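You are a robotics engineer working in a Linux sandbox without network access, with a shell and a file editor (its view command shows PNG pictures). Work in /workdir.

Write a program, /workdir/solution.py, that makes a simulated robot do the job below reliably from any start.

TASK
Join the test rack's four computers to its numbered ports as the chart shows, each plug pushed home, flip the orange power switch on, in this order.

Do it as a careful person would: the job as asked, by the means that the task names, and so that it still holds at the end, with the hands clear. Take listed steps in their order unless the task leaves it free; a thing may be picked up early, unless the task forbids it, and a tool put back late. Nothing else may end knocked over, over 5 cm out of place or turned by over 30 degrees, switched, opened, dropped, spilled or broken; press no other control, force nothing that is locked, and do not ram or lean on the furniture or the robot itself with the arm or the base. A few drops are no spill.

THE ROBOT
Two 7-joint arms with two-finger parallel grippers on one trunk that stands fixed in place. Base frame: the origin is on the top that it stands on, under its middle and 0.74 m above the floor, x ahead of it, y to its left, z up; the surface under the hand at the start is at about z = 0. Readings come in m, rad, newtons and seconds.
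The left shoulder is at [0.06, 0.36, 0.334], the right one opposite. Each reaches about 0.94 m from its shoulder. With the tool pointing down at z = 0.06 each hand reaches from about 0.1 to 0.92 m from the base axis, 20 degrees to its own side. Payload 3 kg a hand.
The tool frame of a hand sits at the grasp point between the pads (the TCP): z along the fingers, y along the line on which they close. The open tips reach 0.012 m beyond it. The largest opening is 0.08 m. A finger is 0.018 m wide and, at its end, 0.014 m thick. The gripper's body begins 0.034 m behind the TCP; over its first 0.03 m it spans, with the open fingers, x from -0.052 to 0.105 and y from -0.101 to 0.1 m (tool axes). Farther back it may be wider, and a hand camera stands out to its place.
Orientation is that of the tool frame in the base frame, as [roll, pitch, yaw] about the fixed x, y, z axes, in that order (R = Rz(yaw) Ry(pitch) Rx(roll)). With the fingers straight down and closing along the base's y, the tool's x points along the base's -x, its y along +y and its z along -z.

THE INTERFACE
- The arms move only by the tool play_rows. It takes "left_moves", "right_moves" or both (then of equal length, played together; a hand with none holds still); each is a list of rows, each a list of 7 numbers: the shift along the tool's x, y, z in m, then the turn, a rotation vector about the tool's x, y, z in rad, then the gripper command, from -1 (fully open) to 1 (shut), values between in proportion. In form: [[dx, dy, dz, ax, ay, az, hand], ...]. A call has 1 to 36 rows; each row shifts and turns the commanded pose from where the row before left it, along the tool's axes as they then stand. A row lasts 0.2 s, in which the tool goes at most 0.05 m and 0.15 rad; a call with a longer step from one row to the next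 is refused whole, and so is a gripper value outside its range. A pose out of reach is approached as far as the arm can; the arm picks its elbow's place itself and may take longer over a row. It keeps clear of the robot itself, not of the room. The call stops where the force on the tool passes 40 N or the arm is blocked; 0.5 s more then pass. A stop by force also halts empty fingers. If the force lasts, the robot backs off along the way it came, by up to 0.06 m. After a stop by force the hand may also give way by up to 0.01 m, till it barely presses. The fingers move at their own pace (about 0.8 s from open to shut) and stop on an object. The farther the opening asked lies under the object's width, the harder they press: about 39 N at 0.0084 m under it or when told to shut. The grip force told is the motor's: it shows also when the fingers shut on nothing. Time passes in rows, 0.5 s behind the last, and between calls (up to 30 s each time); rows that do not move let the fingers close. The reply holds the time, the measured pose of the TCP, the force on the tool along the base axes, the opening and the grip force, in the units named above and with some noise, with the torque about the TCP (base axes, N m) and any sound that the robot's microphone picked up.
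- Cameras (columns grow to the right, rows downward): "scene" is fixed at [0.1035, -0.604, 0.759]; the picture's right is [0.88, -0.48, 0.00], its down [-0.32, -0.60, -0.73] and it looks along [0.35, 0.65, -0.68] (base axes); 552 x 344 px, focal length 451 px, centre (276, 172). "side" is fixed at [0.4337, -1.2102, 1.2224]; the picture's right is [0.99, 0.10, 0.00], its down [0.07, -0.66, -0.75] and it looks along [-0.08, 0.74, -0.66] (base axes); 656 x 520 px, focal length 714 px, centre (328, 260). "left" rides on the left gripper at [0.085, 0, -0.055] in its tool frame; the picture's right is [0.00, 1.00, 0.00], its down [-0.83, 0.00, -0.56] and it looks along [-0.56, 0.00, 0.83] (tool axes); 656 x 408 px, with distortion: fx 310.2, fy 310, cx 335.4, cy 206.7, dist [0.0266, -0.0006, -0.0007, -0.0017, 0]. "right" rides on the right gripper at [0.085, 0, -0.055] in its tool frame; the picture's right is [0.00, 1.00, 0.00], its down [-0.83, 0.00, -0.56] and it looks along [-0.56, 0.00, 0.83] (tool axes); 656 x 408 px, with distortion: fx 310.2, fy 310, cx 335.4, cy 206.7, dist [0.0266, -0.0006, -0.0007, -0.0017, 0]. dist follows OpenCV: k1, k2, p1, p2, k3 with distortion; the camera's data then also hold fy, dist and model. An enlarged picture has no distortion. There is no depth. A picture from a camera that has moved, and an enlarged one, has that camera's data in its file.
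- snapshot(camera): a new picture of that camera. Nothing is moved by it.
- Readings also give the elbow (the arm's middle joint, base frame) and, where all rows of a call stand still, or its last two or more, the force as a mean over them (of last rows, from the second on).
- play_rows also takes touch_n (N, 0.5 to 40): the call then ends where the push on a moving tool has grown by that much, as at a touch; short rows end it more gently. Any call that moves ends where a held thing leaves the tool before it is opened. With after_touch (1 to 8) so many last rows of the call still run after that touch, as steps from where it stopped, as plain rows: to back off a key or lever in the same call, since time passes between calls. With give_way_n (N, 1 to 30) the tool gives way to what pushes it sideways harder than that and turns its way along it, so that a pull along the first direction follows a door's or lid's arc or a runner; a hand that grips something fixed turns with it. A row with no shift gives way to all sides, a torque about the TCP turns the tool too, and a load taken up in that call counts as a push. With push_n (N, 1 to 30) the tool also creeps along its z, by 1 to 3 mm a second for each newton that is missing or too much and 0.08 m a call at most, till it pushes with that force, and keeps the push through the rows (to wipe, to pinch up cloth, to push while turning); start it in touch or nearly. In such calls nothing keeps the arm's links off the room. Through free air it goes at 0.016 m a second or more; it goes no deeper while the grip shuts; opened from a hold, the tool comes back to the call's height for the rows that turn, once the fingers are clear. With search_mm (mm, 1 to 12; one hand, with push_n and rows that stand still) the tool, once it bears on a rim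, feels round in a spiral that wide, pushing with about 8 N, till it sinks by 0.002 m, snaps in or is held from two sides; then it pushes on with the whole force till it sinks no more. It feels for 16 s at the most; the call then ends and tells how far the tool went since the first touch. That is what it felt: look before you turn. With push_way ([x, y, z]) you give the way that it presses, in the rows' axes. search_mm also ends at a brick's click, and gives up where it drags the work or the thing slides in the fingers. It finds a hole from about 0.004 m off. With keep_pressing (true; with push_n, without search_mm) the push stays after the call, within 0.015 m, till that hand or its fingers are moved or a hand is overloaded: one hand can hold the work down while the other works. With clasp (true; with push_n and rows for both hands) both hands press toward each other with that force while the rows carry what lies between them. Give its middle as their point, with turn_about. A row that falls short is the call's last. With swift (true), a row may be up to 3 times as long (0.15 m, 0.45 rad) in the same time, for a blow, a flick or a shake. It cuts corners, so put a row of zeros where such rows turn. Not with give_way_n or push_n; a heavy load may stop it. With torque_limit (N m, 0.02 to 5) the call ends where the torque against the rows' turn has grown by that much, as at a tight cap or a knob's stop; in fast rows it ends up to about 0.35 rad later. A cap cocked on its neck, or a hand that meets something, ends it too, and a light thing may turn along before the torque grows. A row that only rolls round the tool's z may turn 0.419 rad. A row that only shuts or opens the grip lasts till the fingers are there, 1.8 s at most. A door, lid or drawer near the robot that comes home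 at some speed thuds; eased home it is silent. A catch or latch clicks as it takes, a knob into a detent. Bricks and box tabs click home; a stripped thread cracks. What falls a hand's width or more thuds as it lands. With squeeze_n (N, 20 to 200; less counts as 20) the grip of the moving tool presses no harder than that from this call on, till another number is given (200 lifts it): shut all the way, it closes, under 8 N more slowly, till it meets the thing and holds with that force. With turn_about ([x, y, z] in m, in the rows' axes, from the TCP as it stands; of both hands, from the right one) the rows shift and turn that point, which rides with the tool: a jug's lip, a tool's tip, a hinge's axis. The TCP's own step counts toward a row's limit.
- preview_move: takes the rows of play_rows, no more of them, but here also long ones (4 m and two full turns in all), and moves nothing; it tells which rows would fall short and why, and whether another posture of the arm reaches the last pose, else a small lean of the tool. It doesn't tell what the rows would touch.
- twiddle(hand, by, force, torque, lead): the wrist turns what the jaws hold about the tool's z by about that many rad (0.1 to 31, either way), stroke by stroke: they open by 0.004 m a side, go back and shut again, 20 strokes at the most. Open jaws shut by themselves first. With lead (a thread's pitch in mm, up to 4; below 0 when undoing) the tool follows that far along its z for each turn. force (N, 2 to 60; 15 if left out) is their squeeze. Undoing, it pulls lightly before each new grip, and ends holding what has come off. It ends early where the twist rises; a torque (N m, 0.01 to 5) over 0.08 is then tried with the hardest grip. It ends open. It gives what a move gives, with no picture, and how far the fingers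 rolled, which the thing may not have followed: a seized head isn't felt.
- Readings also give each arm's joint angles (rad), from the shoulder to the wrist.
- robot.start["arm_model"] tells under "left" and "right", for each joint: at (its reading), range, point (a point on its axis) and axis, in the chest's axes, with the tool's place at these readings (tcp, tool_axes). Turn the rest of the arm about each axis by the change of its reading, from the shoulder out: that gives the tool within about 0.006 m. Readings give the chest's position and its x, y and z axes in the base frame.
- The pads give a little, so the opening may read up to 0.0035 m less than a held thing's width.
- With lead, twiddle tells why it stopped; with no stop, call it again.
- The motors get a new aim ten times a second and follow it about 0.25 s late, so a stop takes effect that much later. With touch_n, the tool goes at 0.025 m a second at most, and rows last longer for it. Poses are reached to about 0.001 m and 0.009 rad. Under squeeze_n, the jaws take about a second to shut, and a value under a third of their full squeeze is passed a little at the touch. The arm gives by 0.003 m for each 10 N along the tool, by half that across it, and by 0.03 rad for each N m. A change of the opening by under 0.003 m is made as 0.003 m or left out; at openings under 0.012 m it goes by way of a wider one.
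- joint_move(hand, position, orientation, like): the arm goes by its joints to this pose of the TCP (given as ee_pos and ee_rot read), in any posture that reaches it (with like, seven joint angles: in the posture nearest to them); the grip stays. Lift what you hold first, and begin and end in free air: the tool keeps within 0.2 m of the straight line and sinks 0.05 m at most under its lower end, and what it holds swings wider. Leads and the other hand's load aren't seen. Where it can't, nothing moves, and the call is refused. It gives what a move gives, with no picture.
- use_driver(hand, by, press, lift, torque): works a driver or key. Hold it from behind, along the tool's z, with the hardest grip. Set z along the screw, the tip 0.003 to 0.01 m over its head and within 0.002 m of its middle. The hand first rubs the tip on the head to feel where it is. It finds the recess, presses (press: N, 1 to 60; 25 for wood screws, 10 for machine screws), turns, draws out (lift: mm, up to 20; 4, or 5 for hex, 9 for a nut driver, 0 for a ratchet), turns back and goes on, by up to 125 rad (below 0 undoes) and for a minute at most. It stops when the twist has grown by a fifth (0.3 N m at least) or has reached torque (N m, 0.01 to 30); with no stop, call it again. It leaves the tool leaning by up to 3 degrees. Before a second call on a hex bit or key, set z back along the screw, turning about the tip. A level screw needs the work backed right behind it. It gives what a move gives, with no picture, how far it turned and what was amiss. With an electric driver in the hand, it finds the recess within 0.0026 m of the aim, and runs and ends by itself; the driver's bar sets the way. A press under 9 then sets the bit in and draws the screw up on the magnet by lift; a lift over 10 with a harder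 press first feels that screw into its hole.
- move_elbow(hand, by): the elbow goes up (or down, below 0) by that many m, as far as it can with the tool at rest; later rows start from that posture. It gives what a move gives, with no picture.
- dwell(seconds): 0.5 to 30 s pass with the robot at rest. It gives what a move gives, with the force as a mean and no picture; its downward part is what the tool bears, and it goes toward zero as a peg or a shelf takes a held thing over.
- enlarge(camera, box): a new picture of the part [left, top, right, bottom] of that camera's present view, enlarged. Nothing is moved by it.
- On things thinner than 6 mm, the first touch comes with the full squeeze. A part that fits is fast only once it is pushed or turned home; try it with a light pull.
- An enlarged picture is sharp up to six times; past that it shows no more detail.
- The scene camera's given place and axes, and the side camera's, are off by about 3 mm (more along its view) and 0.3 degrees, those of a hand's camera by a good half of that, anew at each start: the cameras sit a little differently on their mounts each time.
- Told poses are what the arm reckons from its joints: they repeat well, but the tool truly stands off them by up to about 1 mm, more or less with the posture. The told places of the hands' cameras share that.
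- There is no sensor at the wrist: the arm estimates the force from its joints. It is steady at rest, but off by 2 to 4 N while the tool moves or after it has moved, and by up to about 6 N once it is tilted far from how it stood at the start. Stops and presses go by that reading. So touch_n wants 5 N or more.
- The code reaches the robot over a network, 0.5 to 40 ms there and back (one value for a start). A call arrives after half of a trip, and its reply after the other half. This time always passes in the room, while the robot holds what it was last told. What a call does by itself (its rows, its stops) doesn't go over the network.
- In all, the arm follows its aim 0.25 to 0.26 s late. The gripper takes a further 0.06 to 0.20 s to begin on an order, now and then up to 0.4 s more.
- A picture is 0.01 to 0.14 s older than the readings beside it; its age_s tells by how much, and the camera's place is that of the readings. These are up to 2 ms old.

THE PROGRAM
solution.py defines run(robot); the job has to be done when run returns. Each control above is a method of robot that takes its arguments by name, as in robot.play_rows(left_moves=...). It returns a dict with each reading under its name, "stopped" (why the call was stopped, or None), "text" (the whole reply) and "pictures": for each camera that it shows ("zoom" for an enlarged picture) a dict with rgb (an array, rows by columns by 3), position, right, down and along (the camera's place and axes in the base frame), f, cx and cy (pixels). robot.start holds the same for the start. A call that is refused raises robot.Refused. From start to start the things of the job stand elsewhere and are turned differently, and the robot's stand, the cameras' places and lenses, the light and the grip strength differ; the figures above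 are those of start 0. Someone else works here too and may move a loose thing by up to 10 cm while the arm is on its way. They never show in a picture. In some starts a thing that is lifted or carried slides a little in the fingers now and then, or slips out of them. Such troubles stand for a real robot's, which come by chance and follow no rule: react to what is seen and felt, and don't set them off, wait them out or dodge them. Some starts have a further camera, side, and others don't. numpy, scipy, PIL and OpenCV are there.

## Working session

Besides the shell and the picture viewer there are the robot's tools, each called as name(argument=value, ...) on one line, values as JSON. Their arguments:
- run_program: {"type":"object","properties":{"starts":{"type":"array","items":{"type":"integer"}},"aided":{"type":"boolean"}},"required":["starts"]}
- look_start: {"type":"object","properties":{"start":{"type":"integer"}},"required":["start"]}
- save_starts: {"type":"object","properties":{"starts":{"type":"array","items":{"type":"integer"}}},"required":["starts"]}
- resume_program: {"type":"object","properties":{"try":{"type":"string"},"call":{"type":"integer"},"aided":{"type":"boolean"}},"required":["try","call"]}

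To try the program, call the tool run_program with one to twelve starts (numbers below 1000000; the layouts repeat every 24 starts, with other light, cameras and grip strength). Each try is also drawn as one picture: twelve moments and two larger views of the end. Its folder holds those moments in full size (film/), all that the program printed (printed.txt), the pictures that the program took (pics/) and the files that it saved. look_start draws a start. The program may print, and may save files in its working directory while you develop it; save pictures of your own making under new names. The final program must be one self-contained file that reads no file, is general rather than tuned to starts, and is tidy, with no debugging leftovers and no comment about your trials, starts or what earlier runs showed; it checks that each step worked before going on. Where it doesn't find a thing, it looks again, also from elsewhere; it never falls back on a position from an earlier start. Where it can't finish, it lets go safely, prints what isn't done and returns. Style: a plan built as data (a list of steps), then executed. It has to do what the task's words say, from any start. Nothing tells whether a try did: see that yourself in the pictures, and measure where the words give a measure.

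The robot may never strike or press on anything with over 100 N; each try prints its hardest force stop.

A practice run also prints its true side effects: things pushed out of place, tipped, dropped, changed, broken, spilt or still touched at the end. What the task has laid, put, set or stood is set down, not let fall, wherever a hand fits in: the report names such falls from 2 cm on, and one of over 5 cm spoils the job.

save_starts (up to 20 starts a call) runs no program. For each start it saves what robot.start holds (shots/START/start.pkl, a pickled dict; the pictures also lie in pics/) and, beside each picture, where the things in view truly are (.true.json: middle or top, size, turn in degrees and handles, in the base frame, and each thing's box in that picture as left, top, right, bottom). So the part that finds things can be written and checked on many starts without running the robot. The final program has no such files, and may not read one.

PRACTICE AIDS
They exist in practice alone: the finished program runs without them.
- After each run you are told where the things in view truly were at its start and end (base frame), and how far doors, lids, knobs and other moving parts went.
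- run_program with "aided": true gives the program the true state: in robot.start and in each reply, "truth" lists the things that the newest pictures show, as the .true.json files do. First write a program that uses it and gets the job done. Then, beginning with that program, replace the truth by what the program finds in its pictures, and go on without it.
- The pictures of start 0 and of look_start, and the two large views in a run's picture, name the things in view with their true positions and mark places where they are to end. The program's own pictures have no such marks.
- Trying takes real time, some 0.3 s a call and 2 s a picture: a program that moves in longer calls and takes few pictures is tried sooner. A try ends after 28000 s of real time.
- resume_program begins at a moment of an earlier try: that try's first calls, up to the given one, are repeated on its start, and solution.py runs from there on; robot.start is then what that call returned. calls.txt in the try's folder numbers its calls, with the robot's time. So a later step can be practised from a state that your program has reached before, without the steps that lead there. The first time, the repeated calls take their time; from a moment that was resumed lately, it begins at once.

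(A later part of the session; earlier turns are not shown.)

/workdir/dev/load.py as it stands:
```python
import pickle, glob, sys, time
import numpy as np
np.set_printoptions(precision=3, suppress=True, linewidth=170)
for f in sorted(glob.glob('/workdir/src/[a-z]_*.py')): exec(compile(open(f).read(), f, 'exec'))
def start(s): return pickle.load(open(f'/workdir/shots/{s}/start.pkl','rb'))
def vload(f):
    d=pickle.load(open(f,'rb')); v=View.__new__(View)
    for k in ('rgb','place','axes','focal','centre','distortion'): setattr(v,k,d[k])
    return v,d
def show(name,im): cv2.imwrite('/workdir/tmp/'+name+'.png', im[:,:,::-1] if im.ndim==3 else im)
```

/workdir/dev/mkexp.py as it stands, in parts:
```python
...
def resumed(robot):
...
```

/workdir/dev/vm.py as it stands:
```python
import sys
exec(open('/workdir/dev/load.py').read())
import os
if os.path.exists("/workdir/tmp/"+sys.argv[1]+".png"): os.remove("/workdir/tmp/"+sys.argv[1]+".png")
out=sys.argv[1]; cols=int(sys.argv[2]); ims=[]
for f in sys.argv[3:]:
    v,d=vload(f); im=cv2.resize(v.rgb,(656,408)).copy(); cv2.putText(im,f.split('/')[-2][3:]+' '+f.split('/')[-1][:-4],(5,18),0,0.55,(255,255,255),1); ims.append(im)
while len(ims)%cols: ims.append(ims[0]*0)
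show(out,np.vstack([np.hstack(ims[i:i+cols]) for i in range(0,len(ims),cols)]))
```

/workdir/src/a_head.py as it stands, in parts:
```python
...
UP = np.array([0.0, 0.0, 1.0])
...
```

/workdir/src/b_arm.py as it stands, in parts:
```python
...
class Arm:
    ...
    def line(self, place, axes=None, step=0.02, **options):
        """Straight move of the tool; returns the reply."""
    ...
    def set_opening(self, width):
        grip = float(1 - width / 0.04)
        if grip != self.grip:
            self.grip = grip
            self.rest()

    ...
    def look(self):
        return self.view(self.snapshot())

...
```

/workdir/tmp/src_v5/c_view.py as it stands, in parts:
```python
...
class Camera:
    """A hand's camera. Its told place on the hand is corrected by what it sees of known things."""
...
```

resume_program(try="045_start123", call=239, aided=true)

```text
start 123: the program ran to its end; ended at 973 s after 306 calls; force stops 0; side effects: none; picture: runs/047_start123/film.png
truly, at the start (base frame, m): red patch lead middle [0.233, 0.209, 0.003]; red plug middle [0.168, 0.098, 0.006], turned 159.0 degrees; red plug middle [0.21, 0.083, 0.006], turned 159.0 degrees; yellow patch lead middle [0.384, 0.301, 0.003]; yellow plug middle [0.317, 0.194, 0.006], turned 154.0 degrees; yellow plug middle [0.356, 0.175, 0.006], turned 154.0 degrees; green patch lead middle [0.295, -0.202, 0.008]; green plug middle [0.279, -0.087, 0.006], turned -2.0 degrees; green plug middle [0.322, -0.089, 0.006], turned -3.0 degrees; blue patch lead middle [0.281, -0.075, 0.003]; blue plug middle [0.282, 0.054, 0.006], turned -10.0 degrees; blue plug middle [0.325, 0.046, 0.006], turned -10.0 degrees; orange power switch middle [0.436, -0.021, 0.089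], slid to 0.0 (shut 0.0, open 0.016); patch chart middle [0.618, -0.032, 0.187], turned -91.0 degrees
truly, at the end (base frame, m): red patch lead middle [0.299, 0.149, 0.03]; red plug middle [0.404, 0.017, 0.048], turned -91.0 degrees; red plug middle [0.404, 0.281, 0.048], turned -90.0 degrees; yellow patch lead middle [0.281, 0.18, 0.024]; yellow plug middle [0.404, 0.145, 0.048], turned -90.0 degrees; yellow plug middle [0.404, 0.211, 0.049], turned -90.0 degrees; green patch lead middle [0.324, -0.025, 0.032]; green plug middle [0.405, 0.081, 0.048], turned -90.0 degrees; green plug middle [0.402, -0.15, 0.048], turned -93.0 degrees; blue patch lead middle [0.289, -0.021, 0.022]; blue plug middle [0.404, -0.015, 0.048], turned -91.0 degrees; blue plug middle [0.404, -0.081, 0.049], turned -90.0 degrees; orange power switch middle [0.452, -0.021, 0.089], slid to 0.016 (shut 0.0, open 0.016)
truly, parts that move: orange power switch slides from 0 (shut) to 16 (open) mm: 0 at the start, 0 to 16 on the way, 16 at the end
plug the blue lead into its port: the hand cannot take a blue plug
plug the blue lead into its computer: the hand cannot take a blue plug
plug the blue lead into its computer: the hand cannot take a blue plug
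plug the blue lead into its computer: the hand cannot take a blue plug
plug the blue lead into its computer: the blue plug did not go home
plug the blue lead into its computer: the blue plug sits badly in the fingers
check the plugs: a red plug was not home
check the plugs: a yellow plug was not home
check the plugs: a green plug was not home
END 8 t=973
```

```bash
cd /workdir && cut -c1-210 runs/047_start123/log.txt | awk '/PIC/{print $1,$2,$3,$4,$5,$6; next}{print}' | grep -v "^> plug_in" | head -230
```

```text
  402 r dwell 352.7 -15.6 73.8 F -0 -0 1 w0.0  
  404 r joint 315.3 64.8 270.6 F -1 2 0 w0.0 [0.2, 0.1, 0.7, 2.1, 0.3, 1.2, 0.8] 
  405 r play_ 315.3 64.8 270.1 F -0 2 0 w80.1  
PIC v000_look_down b(404,-81,48|0,89) b(395,-52,6|35,90) g(405,-151,48|0,89) g(173,-97,6|97,90)
< loose_plugs [b(395,-51|35|0.96) r(176,118|-94|0.96) g(173,-96|97|0.92)]
< next_move None
!! plug the blue lead into its port: the hand cannot take a blue plug
  409 r joint 284.5 -35.2 270.5 F 0 2 1 w80.1 [0.9, -0.2, -0.1, 2.5, 0.3, 1.2, 0.7] 
PIC v001_look_down b(404,-81,48|0,89) b(395,-52,6|35,90) g(405,-151,48|0,89) g(173,-97,6|97,90)
< loose_plugs [b(395,-52|34|0.98) r(176,118|-94|0.95) g(172,-97|98|0.95)]
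  412 r play_ 284.6 -35.1 270.4 F 0 2 1 w29.4  
  414 r joint 341.3 -92.8 74.3 F 2 -0 1 w29.4 [1.1, 0.2, -0.4, 2.8, -0.3, 0.2, 0.5] 
  416 r play_ 341.5 -92.6 44.5 F 1 0 1 w29.4  
  419 r play_ 341.9 -92.8 16.2 F 1 -1 2 w29.4  TOUCH
  420 r play_ 341.9 -92.8 16.3 F 1 -1 1 w2.6  
  424 r play_ 237.9 -91.6 17.0 F 3 0 1 w2.3  
  425 r play_ 237.9 -91.5 17.0 F 3 0 1 w2.3  
  431 r play_ 238.0 -91.5 17.0 F 2 0 1 w10.4  
  432 r play_ 237.7 -92.2 31.5 F 1 0 -1 w10.4  
  433 r play_ 237.7 -92.2 31.4 F 1 0 -1 w36.4  
< tow True
  434 r play_ 238.0 -91.7 72.9 F 2 -0 -0 w36.4  
  437 r joint 284.4 -34.9 270.4 F -0 1 0 w36.4 [1.0, -0.2, -0.1, 2.5, 0.3, 1.2, 0.7]  heard: pop
  438 r play_ 284.6 -34.9 270.0 F -0 1 0 w79.8  
PIC v002_look_down b(343,-40,7|43,97) b(219,-32,6|65,90) g(405,-151,48|0,90) g(196,29,6|105,90)
< loose_plugs [b(219,-31|65|0.97) g(196,30|105|0.92) r(176,118|-94|0.95)]
> take b(219,-31|65|0.97) right [. .] G(sk0.0 t0.05 r0.00 a-3 o21 REV)
  440 r play_ 284.5 -34.9 270.0 F -0 1 0 w21.3  
  446 r joint 217.3 -34.1 74.4 F 0 0 1 w21.3 [1.1, 0.1, -0.0, 2.9, -0.0, 0.1, -3.1] 
PIC v003_look_again b(343,-40,7|43,97) b(219,-32,6|65,90) g(405,-151,48|0,90) g(196,29,6|105,90)
  448 r play_ 219.1 -34.8 46.8 F 0 1 1 w21.3  
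  450 r play_ 219.2 -34.3 17.6 F 0 0 2 w21.3  
  451 r play_ 219.2 -34.3 17.5 F 0 1 2 w13.0  
  453 r play_ 218.9 -34.6 74.8 F 1 -0 -1 w13.0  
  455 r joint 352.8 -15.6 74.3 F -2 1 1 w12.7 [1.0, 0.3, -0.1, 2.6, -0.0, 0.3, -2.2] 
  456 r play_ 352.9 -15.1 60.0 F 0 1 2 w12.7  
  456 r play_ 352.9 -15.4 60.2 F 0 1 2 w12.7  
PIC v004_present b(393,-30,7|20,97) b(355,-15,48|0,95) g(405,-151,48|0,90) g(230,76,6|99,90)
< held_plug [[ 0.3566 -0.016   0.0484] rot[-0.    -0.08  -0.003]]
> insert blue 7 [ 0.3566 -0.016   0.0484] rot[-0.    -0.08  -0.003]
  457 r play_ 369.3 -14.7 59.5 F -1 1 0 w12.7  
  458 r play_ 383.8 -15.3 60.1 F -1 1 -0 w12.7  
  460 r play_ 391.8 -14.9 60.3 F -1 1 1 w12.7  TOUCH
  464 r play_ 403.4 -15.2 60.9 F -2 0 1 w12.7  STOP stopped in row 3 (right hand): it sank and bears again, or is held from two sides; the commanded pose is now t the right tool went since the first touch: [0.0
  465 r play_ 403.4 -15.1 60.9 F -1 1 1 w17.7  
  466 r play_ 403.2 -15.3 82.5 F -1 1 -1 w17.7  
  467 r play_ 378.8 -15.5 87.6 F 1 1 0 w17.7  
  473 r joint 304.9 64.7 190.2 F 1 -1 0 w17.7 [-0.2, 0.1, 1.3, 2.5, -0.6, 0.6, 1.5] 
  474 r play_ 304.8 64.8 190.1 F 1 -1 0 w79.6  
PIC v005_review_jacks b(404,-15,48|0,90) b(398,-27,7|50,97) g(405,-151,48|0,90) g(254,103,6|101,90)
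< standing_out 0.0020
< standing_out 0.0015
PIC v006_review_jacks b(404,-15,48|0,90) b(398,-27,7|50,97) g(405,-151,48|0,90) g(254,103,6|101,90)
< standing_out 0.0010
< standing_out 0.0015
PIC v007_review_jacks b(404,-15,48|0,90) b(398,-27,7|50,97) g(405,-151,48|0,90) g(254,103,6|101,90)
< standing_out None
< standing_out 0.0005
  477 r joint 355.7 144.4 200.1 F 0 0 0 w79.6 [1.2, 0.2, -0.1, 2.2, -0.3, 0.6, 1.3] 
PIC v008_review_jacks b(404,-15,48|0,90) b(398,-27,7|50,97) g(405,-151,48|0,90) g(254,103,6|101,90)
< standing_out None
  480 r joint 354.5 -15.7 200.1 F 0 -0 2 w79.6 [0.4, -0.1, 0.5, 2.6, -0.3, 0.5, 1.2] 
PIC v009_review_jacks b(404,-15,48|0,90) b(398,-27,7|50,97) g(405,-151,48|0,90) g(254,103,6|101,90)
< standing_out None
< review_jacks {0: np.float64(0.0020000000000000005), 1: np.float64(0.0015)
  481 r joint 314.4 64.6 270.6 F 1 2 -1 w79.6 [0.2, 0.1, 0.8, 2.1, 0.3, 1.2, 0.8] 
PIC v010_look_down b(404,-15,48|0,90) b(398,-27,7|50,97) g(405,-151,48|0,90) g(254,103,6|101,90)
< loose_plugs [b(390,-31|-166|0.92) g(254,103|100|0.94) r(176,118|-93|0.96)]
< next_move None
> take g(254,103|100|0.94) right [. .] G(sk0.0 t0.05 r0.00 a-3 o25)
  484 r play_ 314.6 64.3 270.2 F 1 2 -1 w25.2  
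  487 r joint 254.2 100.2 74.3 F 1 -0 1 w25.2 [1.1, 0.3, 0.1, 2.4, 0.0, 0.3, -0.6] 
PIC v011_look_again b(404,-15,48|0,90) b(398,-27,7|50,97) g(405,-151,48|0,90) g(254,103,6|101,90)
  489 r play_ 254.7 99.7 46.8 F -0 1 0 w25.2  
  491 r play_ 254.3 99.6 17.3 F 1 0 2 w25.2  
  492 r play_ 254.3 99.6 17.1 F 1 0 2 w13.0  
  494 r play_ 254.3 99.0 75.2 F 1 1 -1 w13.0  
  496 r joint 352.9 81.0 74.2 F 0 1 0 w13.0 [1.1, 0.4, -0.1, 2.3, -0.0, 0.4, 1.0] 
  497 r play_ 352.7 80.3 59.8 F 1 2 2 w13.0  
  498 r play_ 352.6 80.2 60.0 F 1 2 2 w13.0  
PIC v012_present b(404,-15,48|0,90) b(398,-27,7|50,97) g(405,-151,48|0,90) g(356,81,48|0,93)
< held_plug [[0.3545 0.081  0.0485] rot[-0.    -0.08  -0.003]]
> insert green 4 [0.3545 0.081  0.0485] rot[-0.    -0.08  -0.003]
  499 r play_ 370.5 80.5 59.5 F -1 1 1 w13.0  
  500 r play_ 385.6 79.7 59.4 F -1 2 0 w13.0  
  502 r play_ 390.7 80.2 60.1 F -1 3 -0 w13.0  TOUCH
  505 r play_ 400.6 80.8 60.4 F -3 0 1 w13.0  STOP stopped in row 3 (right hand): it sank and bears again, or is held from two sides; the commanded pose is now t the right tool went since the first touch: [0.00
  511 r play_ 401.1 80.7 60.4 F -1 -0 0 w13.0  STOP stopped in row 3 (right hand): it sank and bears again, or is held from two sides; the commanded pose is now t the right tool went since the first touch: [0.0
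  514 r play_ 402.9 81.2 60.1 F -23 -3 7 w13.0   heard: snap
  531 r play_ 402.6 80.2 60.2 F -7 8 -2 w13.0   the right tool went since the first touch: [-0.0001, -0.0012, 0.0]
  532 r play_ 402.6 80.3 60.2 F -1 1 1 w18.2  
  534 r play_ 406.1 77.4 82.9 F -2 -0 -2 w18.2  
  534 r play_ 381.8 77.5 88.6 F 1 2 2 w18.2  
  536 r joint 315.5 65.0 270.0 F 1 2 0 w18.2 [0.2, 0.1, 0.7, 2.1, 0.3, 1.2, 0.8] 
  538 r play_ 315.4 65.1 270.2 F 1 2 0 w79.6  
PIC v013_look_down b(404,-15,48|0,90) b(398,-27,7|51,97) g(404,81,48|0,89) g(404,-151,48|0,90)
< loose_plugs [b(391,-29|-166|0.92) r(176,118|-94|0.96)]
< next_move None
> take r(176,118|-94|0.96) right [. .] G(sk0.0 t0.05 r0.00 a-3 o25 REV)
  541 r play_ 315.4 65.1 270.2 F 1 2 1 w25.0  
  543 r joint 176.1 121.2 74.2 F 1 2 1 w25.0 [0.9, 0.4, 0.4, 2.4, -0.3, 0.5, 0.1] 
PIC v014_look_again b(404,-15,48|0,90) b(398,-27,7|51,97) g(404,81,48|0,89) g(404,-151,48|0,90)
  545 r play_ 176.1 118.2 46.9 F -0 2 1 w25.0  
  547 r play_ 175.7 118.7 17.3 F 0 1 3 w25.0  
  548 r play_ 175.7 118.7 17.3 F 0 1 3 w13.0  
  549 r play_ 175.9 117.9 75.1 F 1 1 1 w13.0  
  553 r joint 352.7 16.5 73.9 F 0 1 0 w13.0 [0.7, 0.3, 0.2, 2.5, -0.3, 0.3, -2.0] 
  554 r play_ 353.5 16.5 59.9 F 0 1 1 w13.0  
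  554 r play_ 353.1 16.4 59.2 F 0 1 1 w13.0  
PIC v015_present b(404,-15,48|0,90) b(398,-27,7|51,97) g(404,81,48|0,89) g(404,-151,48|0,90)
< held_plug [[0.3558 0.0156 0.048 ] rot[ 0.     0.    -0.003]]
> insert red 6 [0.3558 0.0156 0.048 ] rot[ 0.     0.    -0.003]
  555 r play_ 368.6 16.9 58.6 F -1 1 -1 w13.0  
  556 r play_ 384.1 17.1 58.9 F -1 1 1 w13.0  
  558 r play_ 391.5 17.5 59.5 F -0 2 1 w13.0  TOUCH
  562 r play_ 403.4 17.1 60.0 F -2 1 1 w13.0  STOP stopped in row 3 (right hand): it sank and bears again, or is held from two sides; the commanded pose is now t the right tool went since the first touch: [0.00
  563 r play_ 403.4 17.1 60.0 F 0 1 1 w18.2  
  564 r play_ 404.1 16.8 82.3 F 0 1 -0 w18.2  
  565 r play_ 378.6 17.3 86.8 F 2 2 1 w18.2  
  569 r joint 315.8 64.9 270.3 F 1 2 0 w18.2 [0.3, 0.1, 0.6, 2.1, 0.3, 1.2, 0.8] 
  571 r play_ 315.0 64.9 270.2 F 1 2 1 w80.1  
PIC v016_look_down b(404,-15,48|1,90) b(398,-27,7|51,97) g(404,81,48|0,89) g(404,-151,48|0,90)
< loose_plugs [b(392,-30|-168|0.92)]
< next_move None
!! plug the blue lead into its computer: the hand cannot take a blue plug
  574 r joint 285.2 -35.1 270.3 F 1 2 2 w80.1 [0.9, -0.2, -0.1, 2.5, 0.3, 1.2, 0.7] 
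PIC v017_look_down b(404,-15,48|1,90) b(398,-27,7|51,97) g(404,81,48|0,89) g(404,-151,48|0,90)
< loose_plugs [b(399,-20|-172|0.87)]
< tow False
< next_move None
!! plug the blue lead into its computer: the hand cannot take a blue plug
  576 r joint 285.4 165.0 270.2 F 0 1 1 w80.1 [0.7, 0.3, 0.4, 1.9, 0.3, 1.2, 1.0] 
PIC v018_look_down b(404,-15,48|1,90) b(398,-27,7|51,97) g(404,81,48|0,89) g(404,-151,48|0,90)
  579 r joint 234.7 64.9 270.0 F 0 2 0 w80.1 [1.9, -0.1, -0.9, 2.3, 0.3, 1.1, 0.9] 
PIC v019_look_down b(404,-15,48|1,90) b(398,-27,7|51,97) g(404,81,48|0,89) g(404,-151,48|0,90)
< loose_plugs [b(398,-27|47|0.97)]
  582 r joint 284.9 -34.6 269.8 F -1 1 2 w80.1 [1.0, -0.2, -0.1, 2.5, 0.3, 1.2, 0.7] 
PIC v020_look_down b(404,-15,48|1,90) b(398,-27,7|51,97) g(404,81,48|0,89) g(404,-151,48|0,90)
  584 r joint 285.2 165.1 269.8 F 0 1 1 w80.1 [0.7, 0.3, 0.3, 1.9, 0.3, 1.2, 0.9] 
PIC v021_look_down b(404,-15,48|1,90) b(398,-27,7|51,97) g(404,81,48|0,89) g(404,-151,48|0,90)
  586 r play_ 285.5 164.8 270.0 F 0 1 1 w32.5  
  588 r joint 361.3 -63.9 74.6 F -0 0 1 w32.5 [1.7, 0.3, -0.8, 2.7, 0.0, 0.0, 0.5] 
  591 r play_ 361.0 -64.1 45.8 F 1 0 0 w32.5  
  593 r play_ 360.8 -64.2 17.6 F 2 -1 1 w32.5  TOUCH
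  594 r play_ 360.8 -64.2 17.7 F 1 -1 1 w0.0  
  599 r play_ 252.8 -63.3 18.9 F 1 1 1 w0.0  
  600 r play_ 253.0 -63.3 18.9 F 1 1 1 w0.0  
  601 r play_ 253.0 -63.3 18.9 F 1 1 1 w8.1  
  602 r play_ 252.9 -63.1 33.0 F 0 1 1 w8.1  
  603 r play_ 253.1 -63.1 32.9 F 0 1 1 w35.9  
< tow True
  605 r play_ 252.0 -62.8 73.1 F 0 1 -1 w35.9  
  608 r joint 285.0 164.8 270.1 F -1 2 -0 w35.9 [0.7, 0.3, 0.3, 1.9, 0.3, 1.2, 1.0] 
  609 r play_ 285.0 164.6 270.2 F -0 2 0 w79.8  
PIC v022_look_down b(404,-15,48|1,90) b(393,-63,8|101,94) g(404,81,48|0,89) g(404,-151,48|0,90)
< loose_plugs [b(393,-63|10|0.92)]
< next_move None
!! plug the blue lead into its computer: the hand cannot take a blue plug
  613 r joint 234.8 65.3 270.0 F 1 2 2 w79.8 [1.9, -0.1, -0.9, 2.3, 0.3, 1.1, 0.9] 
PIC v023_look_down b(404,-15,48|1,90) b(393,-63,8|101,94) g(404,81,48|0,89) g(404,-151,48|0,90)
< loose_plugs [b(393,-63|9|0.93)]
  615 r joint 284.4 -35.3 270.2 F 1 1 1 w79.8 [0.9, -0.2, -0.1, 2.5, 0.3, 1.2, 0.7] 
PIC v024_look_down b(404,-15,48|1,90) b(393,-63,8|101,94) g(404,81,48|0,89) g(404,-151,48|0,90)
  617 r joint 285.3 165.7 269.9 F 1 1 2 w79.8 [0.7, 0.3, 0.4, 1.9, 0.3, 1.2, 1.0] 
PIC v025_look_down b(404,-15,48|1,90) b(393,-63,8|101,94) g(404,81,48|0,89) g(404,-151,48|0,90)
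  619 r play_ 285.4 165.3 269.8 F 1 1 2 w29.1  
  622 r joint 319.4 47.2 201.8 F 1 1 1 w29.1 [1.1, -0.0, -0.1, 2.5, 0.3, 0.6, -0.7] 
  625 r joint 354.1 -70.7 74.1 F 0 1 1 w29.1 [1.9, 0.5, -0.9, 2.8, 0.0, -0.2, -2.2] 
  627 r play_ 353.9 -70.9 42.8 F 1 1 1 w29.1  
  630 r play_ 354.6 -70.8 15.1 F -0 0 2 w29.1  TOUCH
  631 r play_ 354.5 -70.8 15.1 F -1 0 1 w2.6  
  636 r play_ 250.8 -70.7 16.5 F 2 -0 0 w2.6  
  636 r play_ 250.9 -70.7 16.4 F 2 -0 0 w2.6  
  637 r play_ 251.0 -70.7 16.4 F 1 -0 0 w10.4  
  638 r play_ 249.8 -70.8 29.7 F 0 -0 -1 w10.4  
  639 r play_ 249.9 -70.7 30.5 F 0 0 -1 w36.4  
< tow True
  641 r play_ 250.4 -70.5 73.3 F 0 1 -0 w36.4  
  646 r joint 235.2 65.6 270.0 F -1 2 0 w36.4 [2.0, -0.1, -0.9, 2.3, 0.3, 1.1, 0.9] 
  647 r play_ 235.2 65.6 269.9 F -1 2 0 w80.1  
PIC v026_look_down b(404,-15,48|0,90) b(323,-143,7|-66,95) g(404,81,48|0,89) g(404,-151,48|0,90)
< loose_plugs [b(323,-143|-65|0.97)]
> take b(323,-143|-65|0.97) right [. .] G(sk0.2 t0.25 r0.00 a-7 o25 REV)
  649 r play_ 235.2 65.6 269.9 F -1 2 0 w24.7  
  652 r joint 318.8 -134.9 74.0 F -1 1 1 w24.7 [1.5, 0.1, -0.8, 2.8, -0.6, 0.3, -0.9] 
PIC v027_look_again b(404,-15,48|0,90) b(323,-143,7|-66,95) g(404,81,48|0,89) g(404,-151,48|0,90)
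  654 r play_ 318.7 -135.2 46.9 F -1 0 2 w24.7  
  656 r play_ 319.5 -135.2 18.8 F -1 2 4 w24.7  TOUCH
  658 r play_ 318.3 -134.4 20.3 F -1 1 7 w13.0  
  659 r play_ 316.9 -135.3 20.2 F -1 1 2 w13.0  
  660 r play_ 316.9 -131.7 20.6 F -0 0 2 w13.0  TOUCH
  661 r play_ 316.2 -132.5 73.5 F 0 2 0 w13.0  
  663 r joint 352.9 -81.0 74.3 F -0 -2 0 w13.0 [1.4, 0.2, -0.7, 2.8, -0.7, 0.0, -1.7] 
  664 r play_ 352.8 -81.1 60.9 F 0 0 2 w13.0  
  665 r play_ 352.7 -81.3 60.6 F 1 0 2 w13.0  
PIC v028_present b(404,-15,48|0,90) b(362,-81,46|-1,85) g(404,81,48|0,89) g(403,-149,48|-8,89)
< held_plug [[ 0.3635 -0.082   0.0468] rot[ 0.     0.07  -0.003]]
> insert blue 8 [ 0.3635 -0.082   0.0468] rot[ 0.     0.07  -0.003]
  666 r play_ 359.2 -80.8 61.0 F -1 -0 1 w13.0  
  666 r play_ 374.4 -80.5 61.0 F -1 -1 0 w13.0  
  668 r play_ 381.4 -80.8 60.6 F -6 0 0 w13.0  
  685 r play_ 385.3 -84.4 62.6 F -4 1 1 w12.7   the right tool went since the first touch: [0.0039, -0.0036, 0.0019]
  696 r play_ 401.0 -90.6 62.8 F -5 -0 1 w12.7  STOP stopped in row 3 (right hand): it sank and bears again, or is held from two sides; the commanded pose is now t the right tool went since the first touch: [0.
  700 r play_ 402.4 -90.9 62.4 F -26 1 4 w12.7  
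  717 r play_ 401.6 -91.4 63.4 F -8 1 1 w12.7   the right tool went since the first touch: [-0.0008, -0.0006, 0.0011]
  721 r play_ 402.5 -91.3 63.1 F -24 -2 4 w12.7  
  737 r play_ 401.5 -90.2 61.9 F -8 -2 -0 w12.7   the right tool went since the first touch: [-0.0008, 0.0011, -0.0012]
  742 r play_ 363.1 -89.0 61.0 F 2 0 0 w12.7  
!! plug the blue lead into its computer: the blue plug did not go home
  743 r play_ 363.3 -88.8 73.7 F 0 -1 -0 w12.7  
  745 r joint 319.0 -135.2 73.9 F 0 1 0 w12.7 [1.4, 0.1, -0.7, 2.8, -0.6, 0.3, -0.8] 
  747 r play_ 319.2 -135.1 42.5 F -1 0 1 w12.7  TOUCH
  749 r play_ 319.0 -134.4 42.7 F -1 0 1 w20.8  
  750 r play_ 318.4 -135.4 56.9 F 1 0 -0 w20.8  
  750 r play_ 319.2 -135.4 56.8 F 0 0 0 w35.9  
  751 r play_ 319.0 -135.3 74.0 F 1 0 -0 w35.9  
  754 r joint 354.7 65.1 270.9 F 0 2 0 w35.9 [0.6, 0.1, 0.2, 2.0, 0.3, 1.3, 0.7] 
  756 r play_ 355.6 65.3 270.5 F 0 3 0 w79.8  
PIC v029_look_down b(404,-15,48|-1,90) b(336,-161,11|-60,72) g(404,81,48|1,90) g(402,-151,48|0,90)
< loose_plugs [b(337,-164|-57|0.87)]
  757 r joint 284.8 -34.7 270.2 F 1 2 1 w79.8 [0.9, -0.2, -0.1, 2.5, 0.3, 1.2, 0.7] 
PIC v030_look_down b(404,-15,48|-1,90) b(336,-161,11|-60,72) g(404,81,48|1,90) g(402,-151,48|0,90)
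  759 r joint 284.9 165.2 269.9 F -0 -0 2 w79.8 [0.7, 0.3, 0.4, 1.9, 0.3, 1.2, 1.0] 
PIC v031_look_down b(404,-15,48|-1,90) b(336,-161,11|-60,72) g(404,81,48|1,90) g(402,-151,48|0,90)
  762 r play_ 285.1 164.8 270.0 F 0 -0 2 w20.8  
  765 r joint 315.6 -131.9 73.8 F -0 1 -0 w20.8 [2.3, 0.4, -1.2, 2.8, 0.6, 0.3, 1.5] 
  768 r play_ 315.5 -132.0 42.5 F -1 0 1 w20.8  
  770 r play_ 315.1 -131.8 14.4 F -0 0 3 w20.8  TOUCH
  771 r play_ 315.1 -131.8 14.5 F 0 1 3 w3.1  
  774 r play_ 268.9 -132.2 17.4 F -0 -0 1 w3.1  
```

```bash
cd /workdir && ls runs/047_start123/film; python dev/vm.py m 2 runs/047_start123/v001_look_down.pkl runs/047_start123/v002_look_down.pkl runs/047_start123/v003_look_again.pkl runs/047_start123/v026_look_down.pkl; awk '$2>418 && $2<440' runs/047_start123/calls.txt
```

```text
00_0s.png
01_35s.png
02_79s.png
03_113s.png
04_161s.png
05_231s.png
06_321s.png
07_448s.png
08_625s.png
09_737s.png
10_862s.png
11_973s.png
249 418.6 s play_rows
250 419.8 s play_rows
251 424.5 s play_rows
252 425.2 s play_rows
253 430.8 s play_rows
254 431.7 s play_rows
255 432.8 s play_rows
256 434.4 s play_rows
257 436.6 s joint_move
258 437.8 s play_rows
259 437.8 s snapshot
```

View /workdir/tmp/m.png

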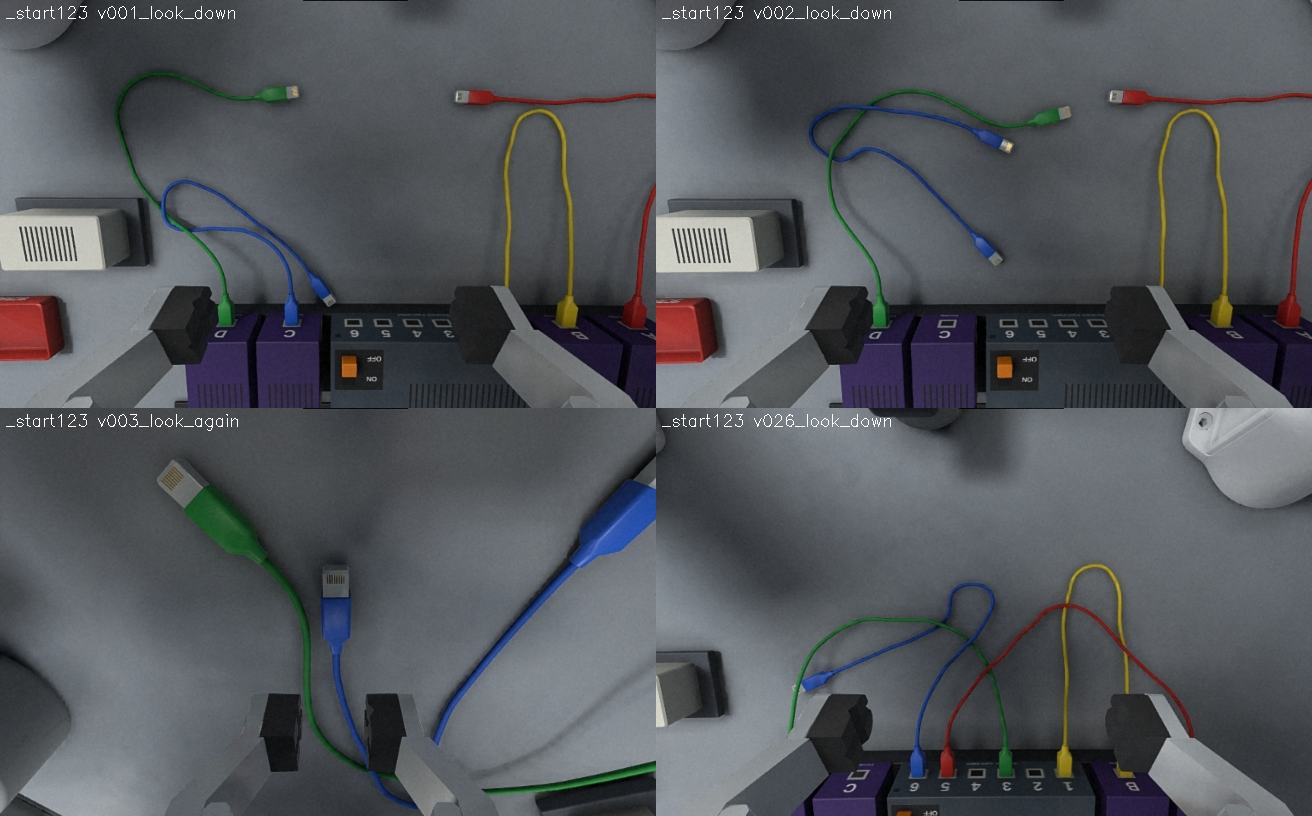

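```bash
cd /workdir && cat > tmp/e_look.py <<'EOF'
def run(robot):
    job=resumed(robot); arm=job.arm=job.arms[0]
    a=arm; a.camera=Camera(a.robot.start['pictures'][a.side],np.array(a.robot.start[a.side+'_ee_pos']),Rotation.from_euler('xyz',a.robot.start[a.side+'_ee_rot']).as_matrix(),0.08)
    arm.look()
    arm.line(arm.aim+0.04*UP,step=0.005); arm.look()
    arm.line(arm.aim+0.04*UP,step=0.005); arm.look()
    arm.line(arm.aim+0.04*UP,step=0.005); arm.look()
EOF
python dev/mkexp.py tmp/e_look.py 123
```

```text
(no output)
```

resume_program(try="047_start123", call=256, aided=true)

```text
start 123: the program ran to its end; ended at 443 s after 8 calls; force stops 0; side effects: pb blue lead is still touched; picture: runs/048_start123/film.png
truly, at the start (base frame, m): red patch lead middle [0.233, 0.209, 0.003]; red plug middle [0.168, 0.098, 0.006], turned 159.0 degrees; red plug middle [0.21, 0.083, 0.006], turned 159.0 degrees; yellow patch lead middle [0.384, 0.301, 0.003]; yellow plug middle [0.317, 0.194, 0.006], turned 154.0 degrees; yellow plug middle [0.356, 0.175, 0.006], turned 154.0 degrees; green patch lead middle [0.295, -0.202, 0.008]; green plug middle [0.279, -0.087, 0.006], turned -2.0 degrees; green plug middle [0.322, -0.089, 0.006], turned -3.0 degrees; blue patch lead middle [0.281, -0.075, 0.003]; blue plug middle [0.282, 0.054, 0.006], turned -10.0 degrees; blue plug middle [0.325, 0.046, 0.006], turned -10.0 degrees; orange power switch middle [0.436, -0.021, 0.089], slid to 0.0 (shut 0.0, open 0.016); patch chart middle [0.618, -0.032, 0.187], turned -91.0 degrees
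truly, at the end (base frame, m): red patch lead middle [0.233, 0.276, 0.014]; red plug middle [0.176, 0.117, 0.006], turned 177.0 degrees; red plug middle [0.405, 0.281, 0.048], turned -90.0 degrees; yellow patch lead middle [0.281, 0.182, 0.025]; yellow plug middle [0.404, 0.145, 0.048], turned -90.0 degrees; yellow plug middle [0.404, 0.211, 0.048], turned -90.0 degrees; green patch lead middle [0.255, -0.117, 0.053]; green plug middle [0.22, 0.035, 0.007], turned -110.0 degrees; green plug middle [0.405, -0.151, 0.048], turned -90.0 degrees; blue patch lead middle [0.269, -0.089, 0.126]; blue plug middle [0.253, -0.019, 0.021], turned 21.0 degrees; blue plug middle [0.403, -0.082, 0.05], turned -86.0 degrees; orange power switch middle [0.436, -0.021, 0.089], slid to 0.0 (shut 0.0, open 0.016); air station hood middle [0.325, -0.32, 0.032], turned -90.0 degrees; air station base middle [0.325, -0.32, 0.024], turned -90.0 degrees; patch chart middle [0.618, -0.032, 0.187], turned -91.0 degrees
truly, parts that move: orange power switch slides from 0 (shut) to 16 (open) mm: 0 at the start, 0 to 0 on the way, 0 at the end
```

```bash
cd /workdir && python dev/vm.py m 2 runs/048_start123/v00*.pkl; cp runs/048_start123/film/$(ls runs/048_start123/film | tail -1) tmp/last.png
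```

```text
(no output)
```

View /workdir/tmp/m.png

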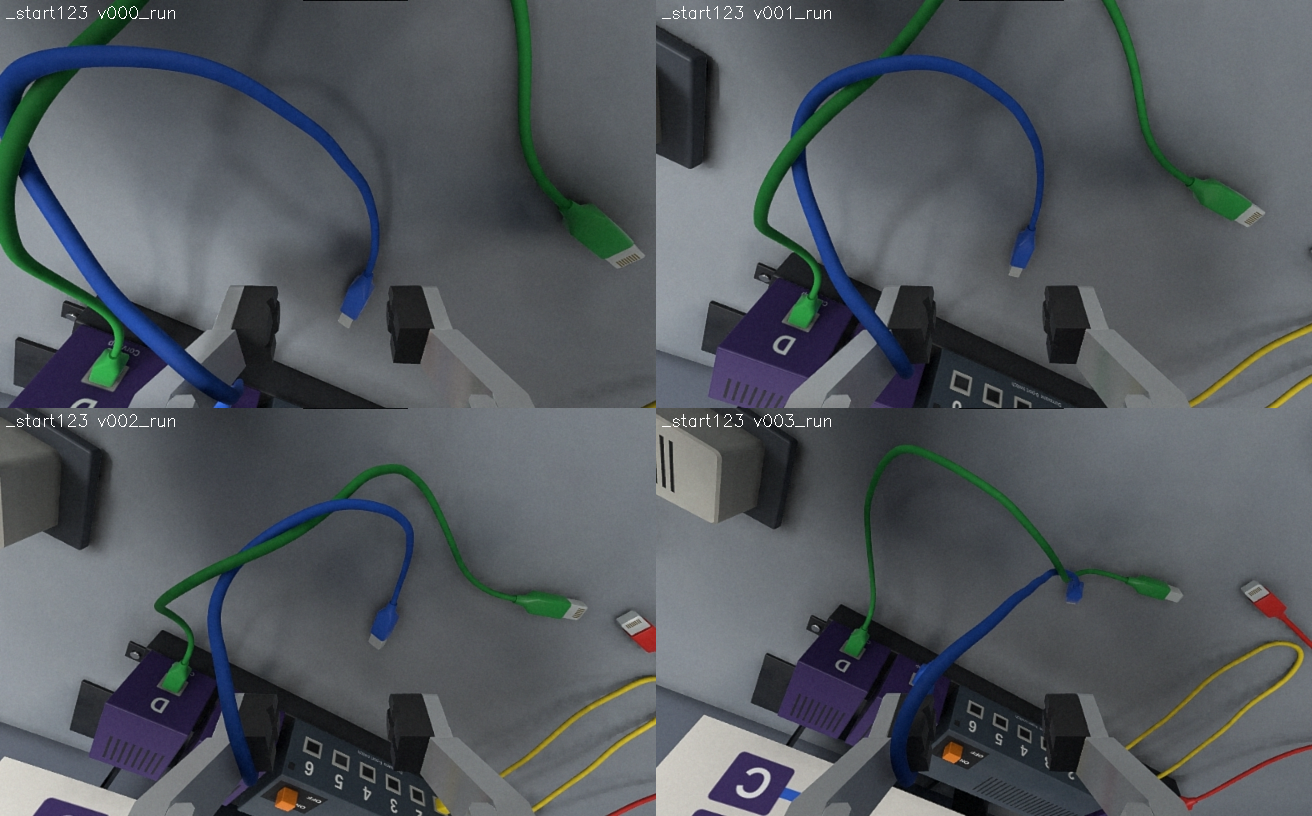

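View /workdir/tmp/last.png

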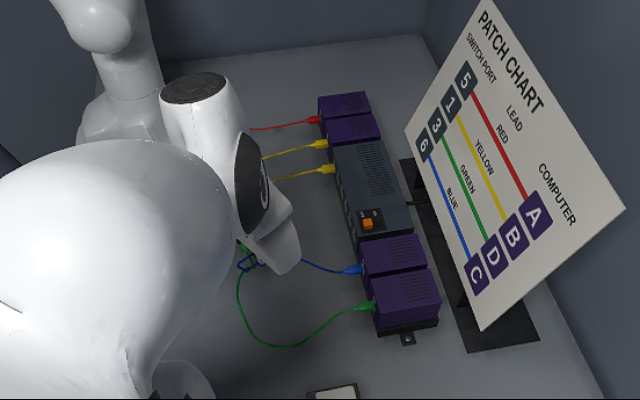

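```bash
cd /workdir && for b in $(ls runs | cut -d_ -f1 | sort -u | tail -26); do n=$(ls -d runs/${b}_* | wc -l); p=$(grep -l -E "heard:.*pop" runs/${b}_*/log.txt 2>/dev/null | sed 's#runs/##;s#/log.txt##' | tr '\n' ' '); s=$(grep -l "held thing left" runs/${b}_*/log.txt 2>/dev/null | sed 's#runs/##;s#/log.txt##' | tr '\n' ' '); echo "$b n=$n pops: $p | left tool: $s"; done; grep -h "held thing left" runs/0[34]*/log.txt | cut -c1-150
```

```text
018 n=4 pops:  | left tool: 
019 n=1 pops:  | left tool: 
020 n=1 pops:  | left tool: 
021 n=8 pops:  | left tool: 021_start31 
023 n=1 pops:  | left tool: 
024 n=1 pops:  | left tool: 
025 n=1 pops:  | left tool: 
026 n=1 pops:  | left tool: 
027 n=1 pops:  | left tool: 
028 n=1 pops:  | left tool: 
029 n=1 pops:  | left tool: 
030 n=1 pops:  | left tool: 
031 n=1 pops:  | left tool: 
032 n=8 pops: 032_start35 032_start37 032_start39  | left tool: 032_start36 
033 n=6 pops:  | left tool: 
035 n=10 pops: 035_start47  | left tool: 
037 n=1 pops:  | left tool: 
038 n=1 pops:  | left tool: 
039 n=1 pops:  | left tool: 
040 n=12 pops:  | left tool: 
041 n=12 pops:  | left tool: 
042 n=6 pops:  | left tool: 
044 n=1 pops:  | left tool: 
045 n=12 pops: 045_start132  | left tool: 045_start132 
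047 n=1 pops: 047_start123  | left tool: 
048 n=1 pops:  | left tool: 
  48 r joint 389.7 378.0 71.8 F 2 -0 0 w0.0 [1.2, 1.3, 0.1, 0.6, -0.3, 1.2, -1.7] STOP stopped (right hand): the held thing left the tool; the command
  544 r play_ 323.6 353.6 78.0 F 0 0 -2 w0.0  STOP stopped in row 5 (right hand): the held thing left the tool; the commanded pose is now the measured
```

```bash
cd /workdir && cat > tmp/e_look.py <<'EOF'
def run(robot):
    job=resumed(robot); arm=job.arm=job.arms[0]
    a=arm; a.camera=Camera(a.robot.start['pictures'][a.side],np.array(a.robot.start[a.side+'_ee_pos']),Rotation.from_euler('xyz',a.robot.start[a.side+'_ee_rot']).as_matrix(),0.08)
    arm.set_opening(0.08); arm.look()
    arm.line(arm.aim+0.04*UP,step=0.02); arm.look()
    arm.line(arm.aim+0.04*UP,step=0.02); arm.look()
    arm.line(arm.aim+0.04*UP,step=0.02); arm.look()
EOF
python dev/mkexp.py tmp/e_look.py 123
```

```text
(no output)
```

resume_program(try="047_start123", call=256, aided=true)

```text
start 123: the program ran to its end; ended at 440 s after 9 calls; force stops 0; side effects: pb blue lead is still touched; picture: runs/049_start123/film.png
truly, at the start (base frame, m): red patch lead middle [0.233, 0.209, 0.003]; red plug middle [0.168, 0.098, 0.006], turned 159.0 degrees; red plug middle [0.21, 0.083, 0.006], turned 159.0 degrees; yellow patch lead middle [0.384, 0.301, 0.003]; yellow plug middle [0.317, 0.194, 0.006], turned 154.0 degrees; yellow plug middle [0.356, 0.175, 0.006], turned 154.0 degrees; green patch lead middle [0.295, -0.202, 0.008]; green plug middle [0.279, -0.087, 0.006], turned -2.0 degrees; green plug middle [0.322, -0.089, 0.006], turned -3.0 degrees; blue patch lead middle [0.281, -0.075, 0.003]; blue plug middle [0.282, 0.054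, 0.006], turned -10.0 degrees; blue plug middle [0.325, 0.046, 0.006], turned -10.0 degrees; orange power switch middle [0.436, -0.021, 0.089], slid to 0.0 (shut 0.0, open 0.016); patch chart middle [0.618, -0.032, 0.187], turned -91.0 degrees
truly, at the end (base frame, m): red patch lead middle [0.233, 0.276, 0.014]; red plug middle [0.176, 0.117, 0.006], turned 177.0 degrees; red plug middle [0.405, 0.281, 0.048], turned -90.0 degrees; yellow patch lead middle [0.281, 0.182, 0.025]; yellow plug middle [0.404, 0.145, 0.048], turned -90.0 degrees; yellow plug middle [0.404, 0.211, 0.048], turned -90.0 degrees; green patch lead middle [0.263, -0.115, 0.082]; green plug middle [0.204, 0.027, 0.009], turned 33.0 degrees; green plug middle [0.405, -0.151, 0.048], turned -90.0 degrees; blue patch lead middle [0.277, -0.104, 0.126]; blue plug middle [0.265, -0.04, 0.02], turned 81.0 degrees; blue plug middle [0.403, -0.083, 0.051], turned -84.0 degrees; orange power switch middle [0.436, -0.021, 0.089], slid to 0.0 (shut 0.0, open 0.016); air station hood middle [0.325, -0.32, 0.032], turned -90.0 degrees; air station base middle [0.325, -0.32, 0.024], turned -90.0 degrees; patch chart middle [0.618, -0.032, 0.187], turned -91.0 degrees
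truly, parts that move: orange power switch slides from 0 (shut) to 16 (open) mm: 0 at the start, 0 to 0 on the way, 0 at the end
```

```bash
cd /workdir && python dev/vm.py m 2 runs/049_start123/v00*.pkl
```

```text
(no output)
```

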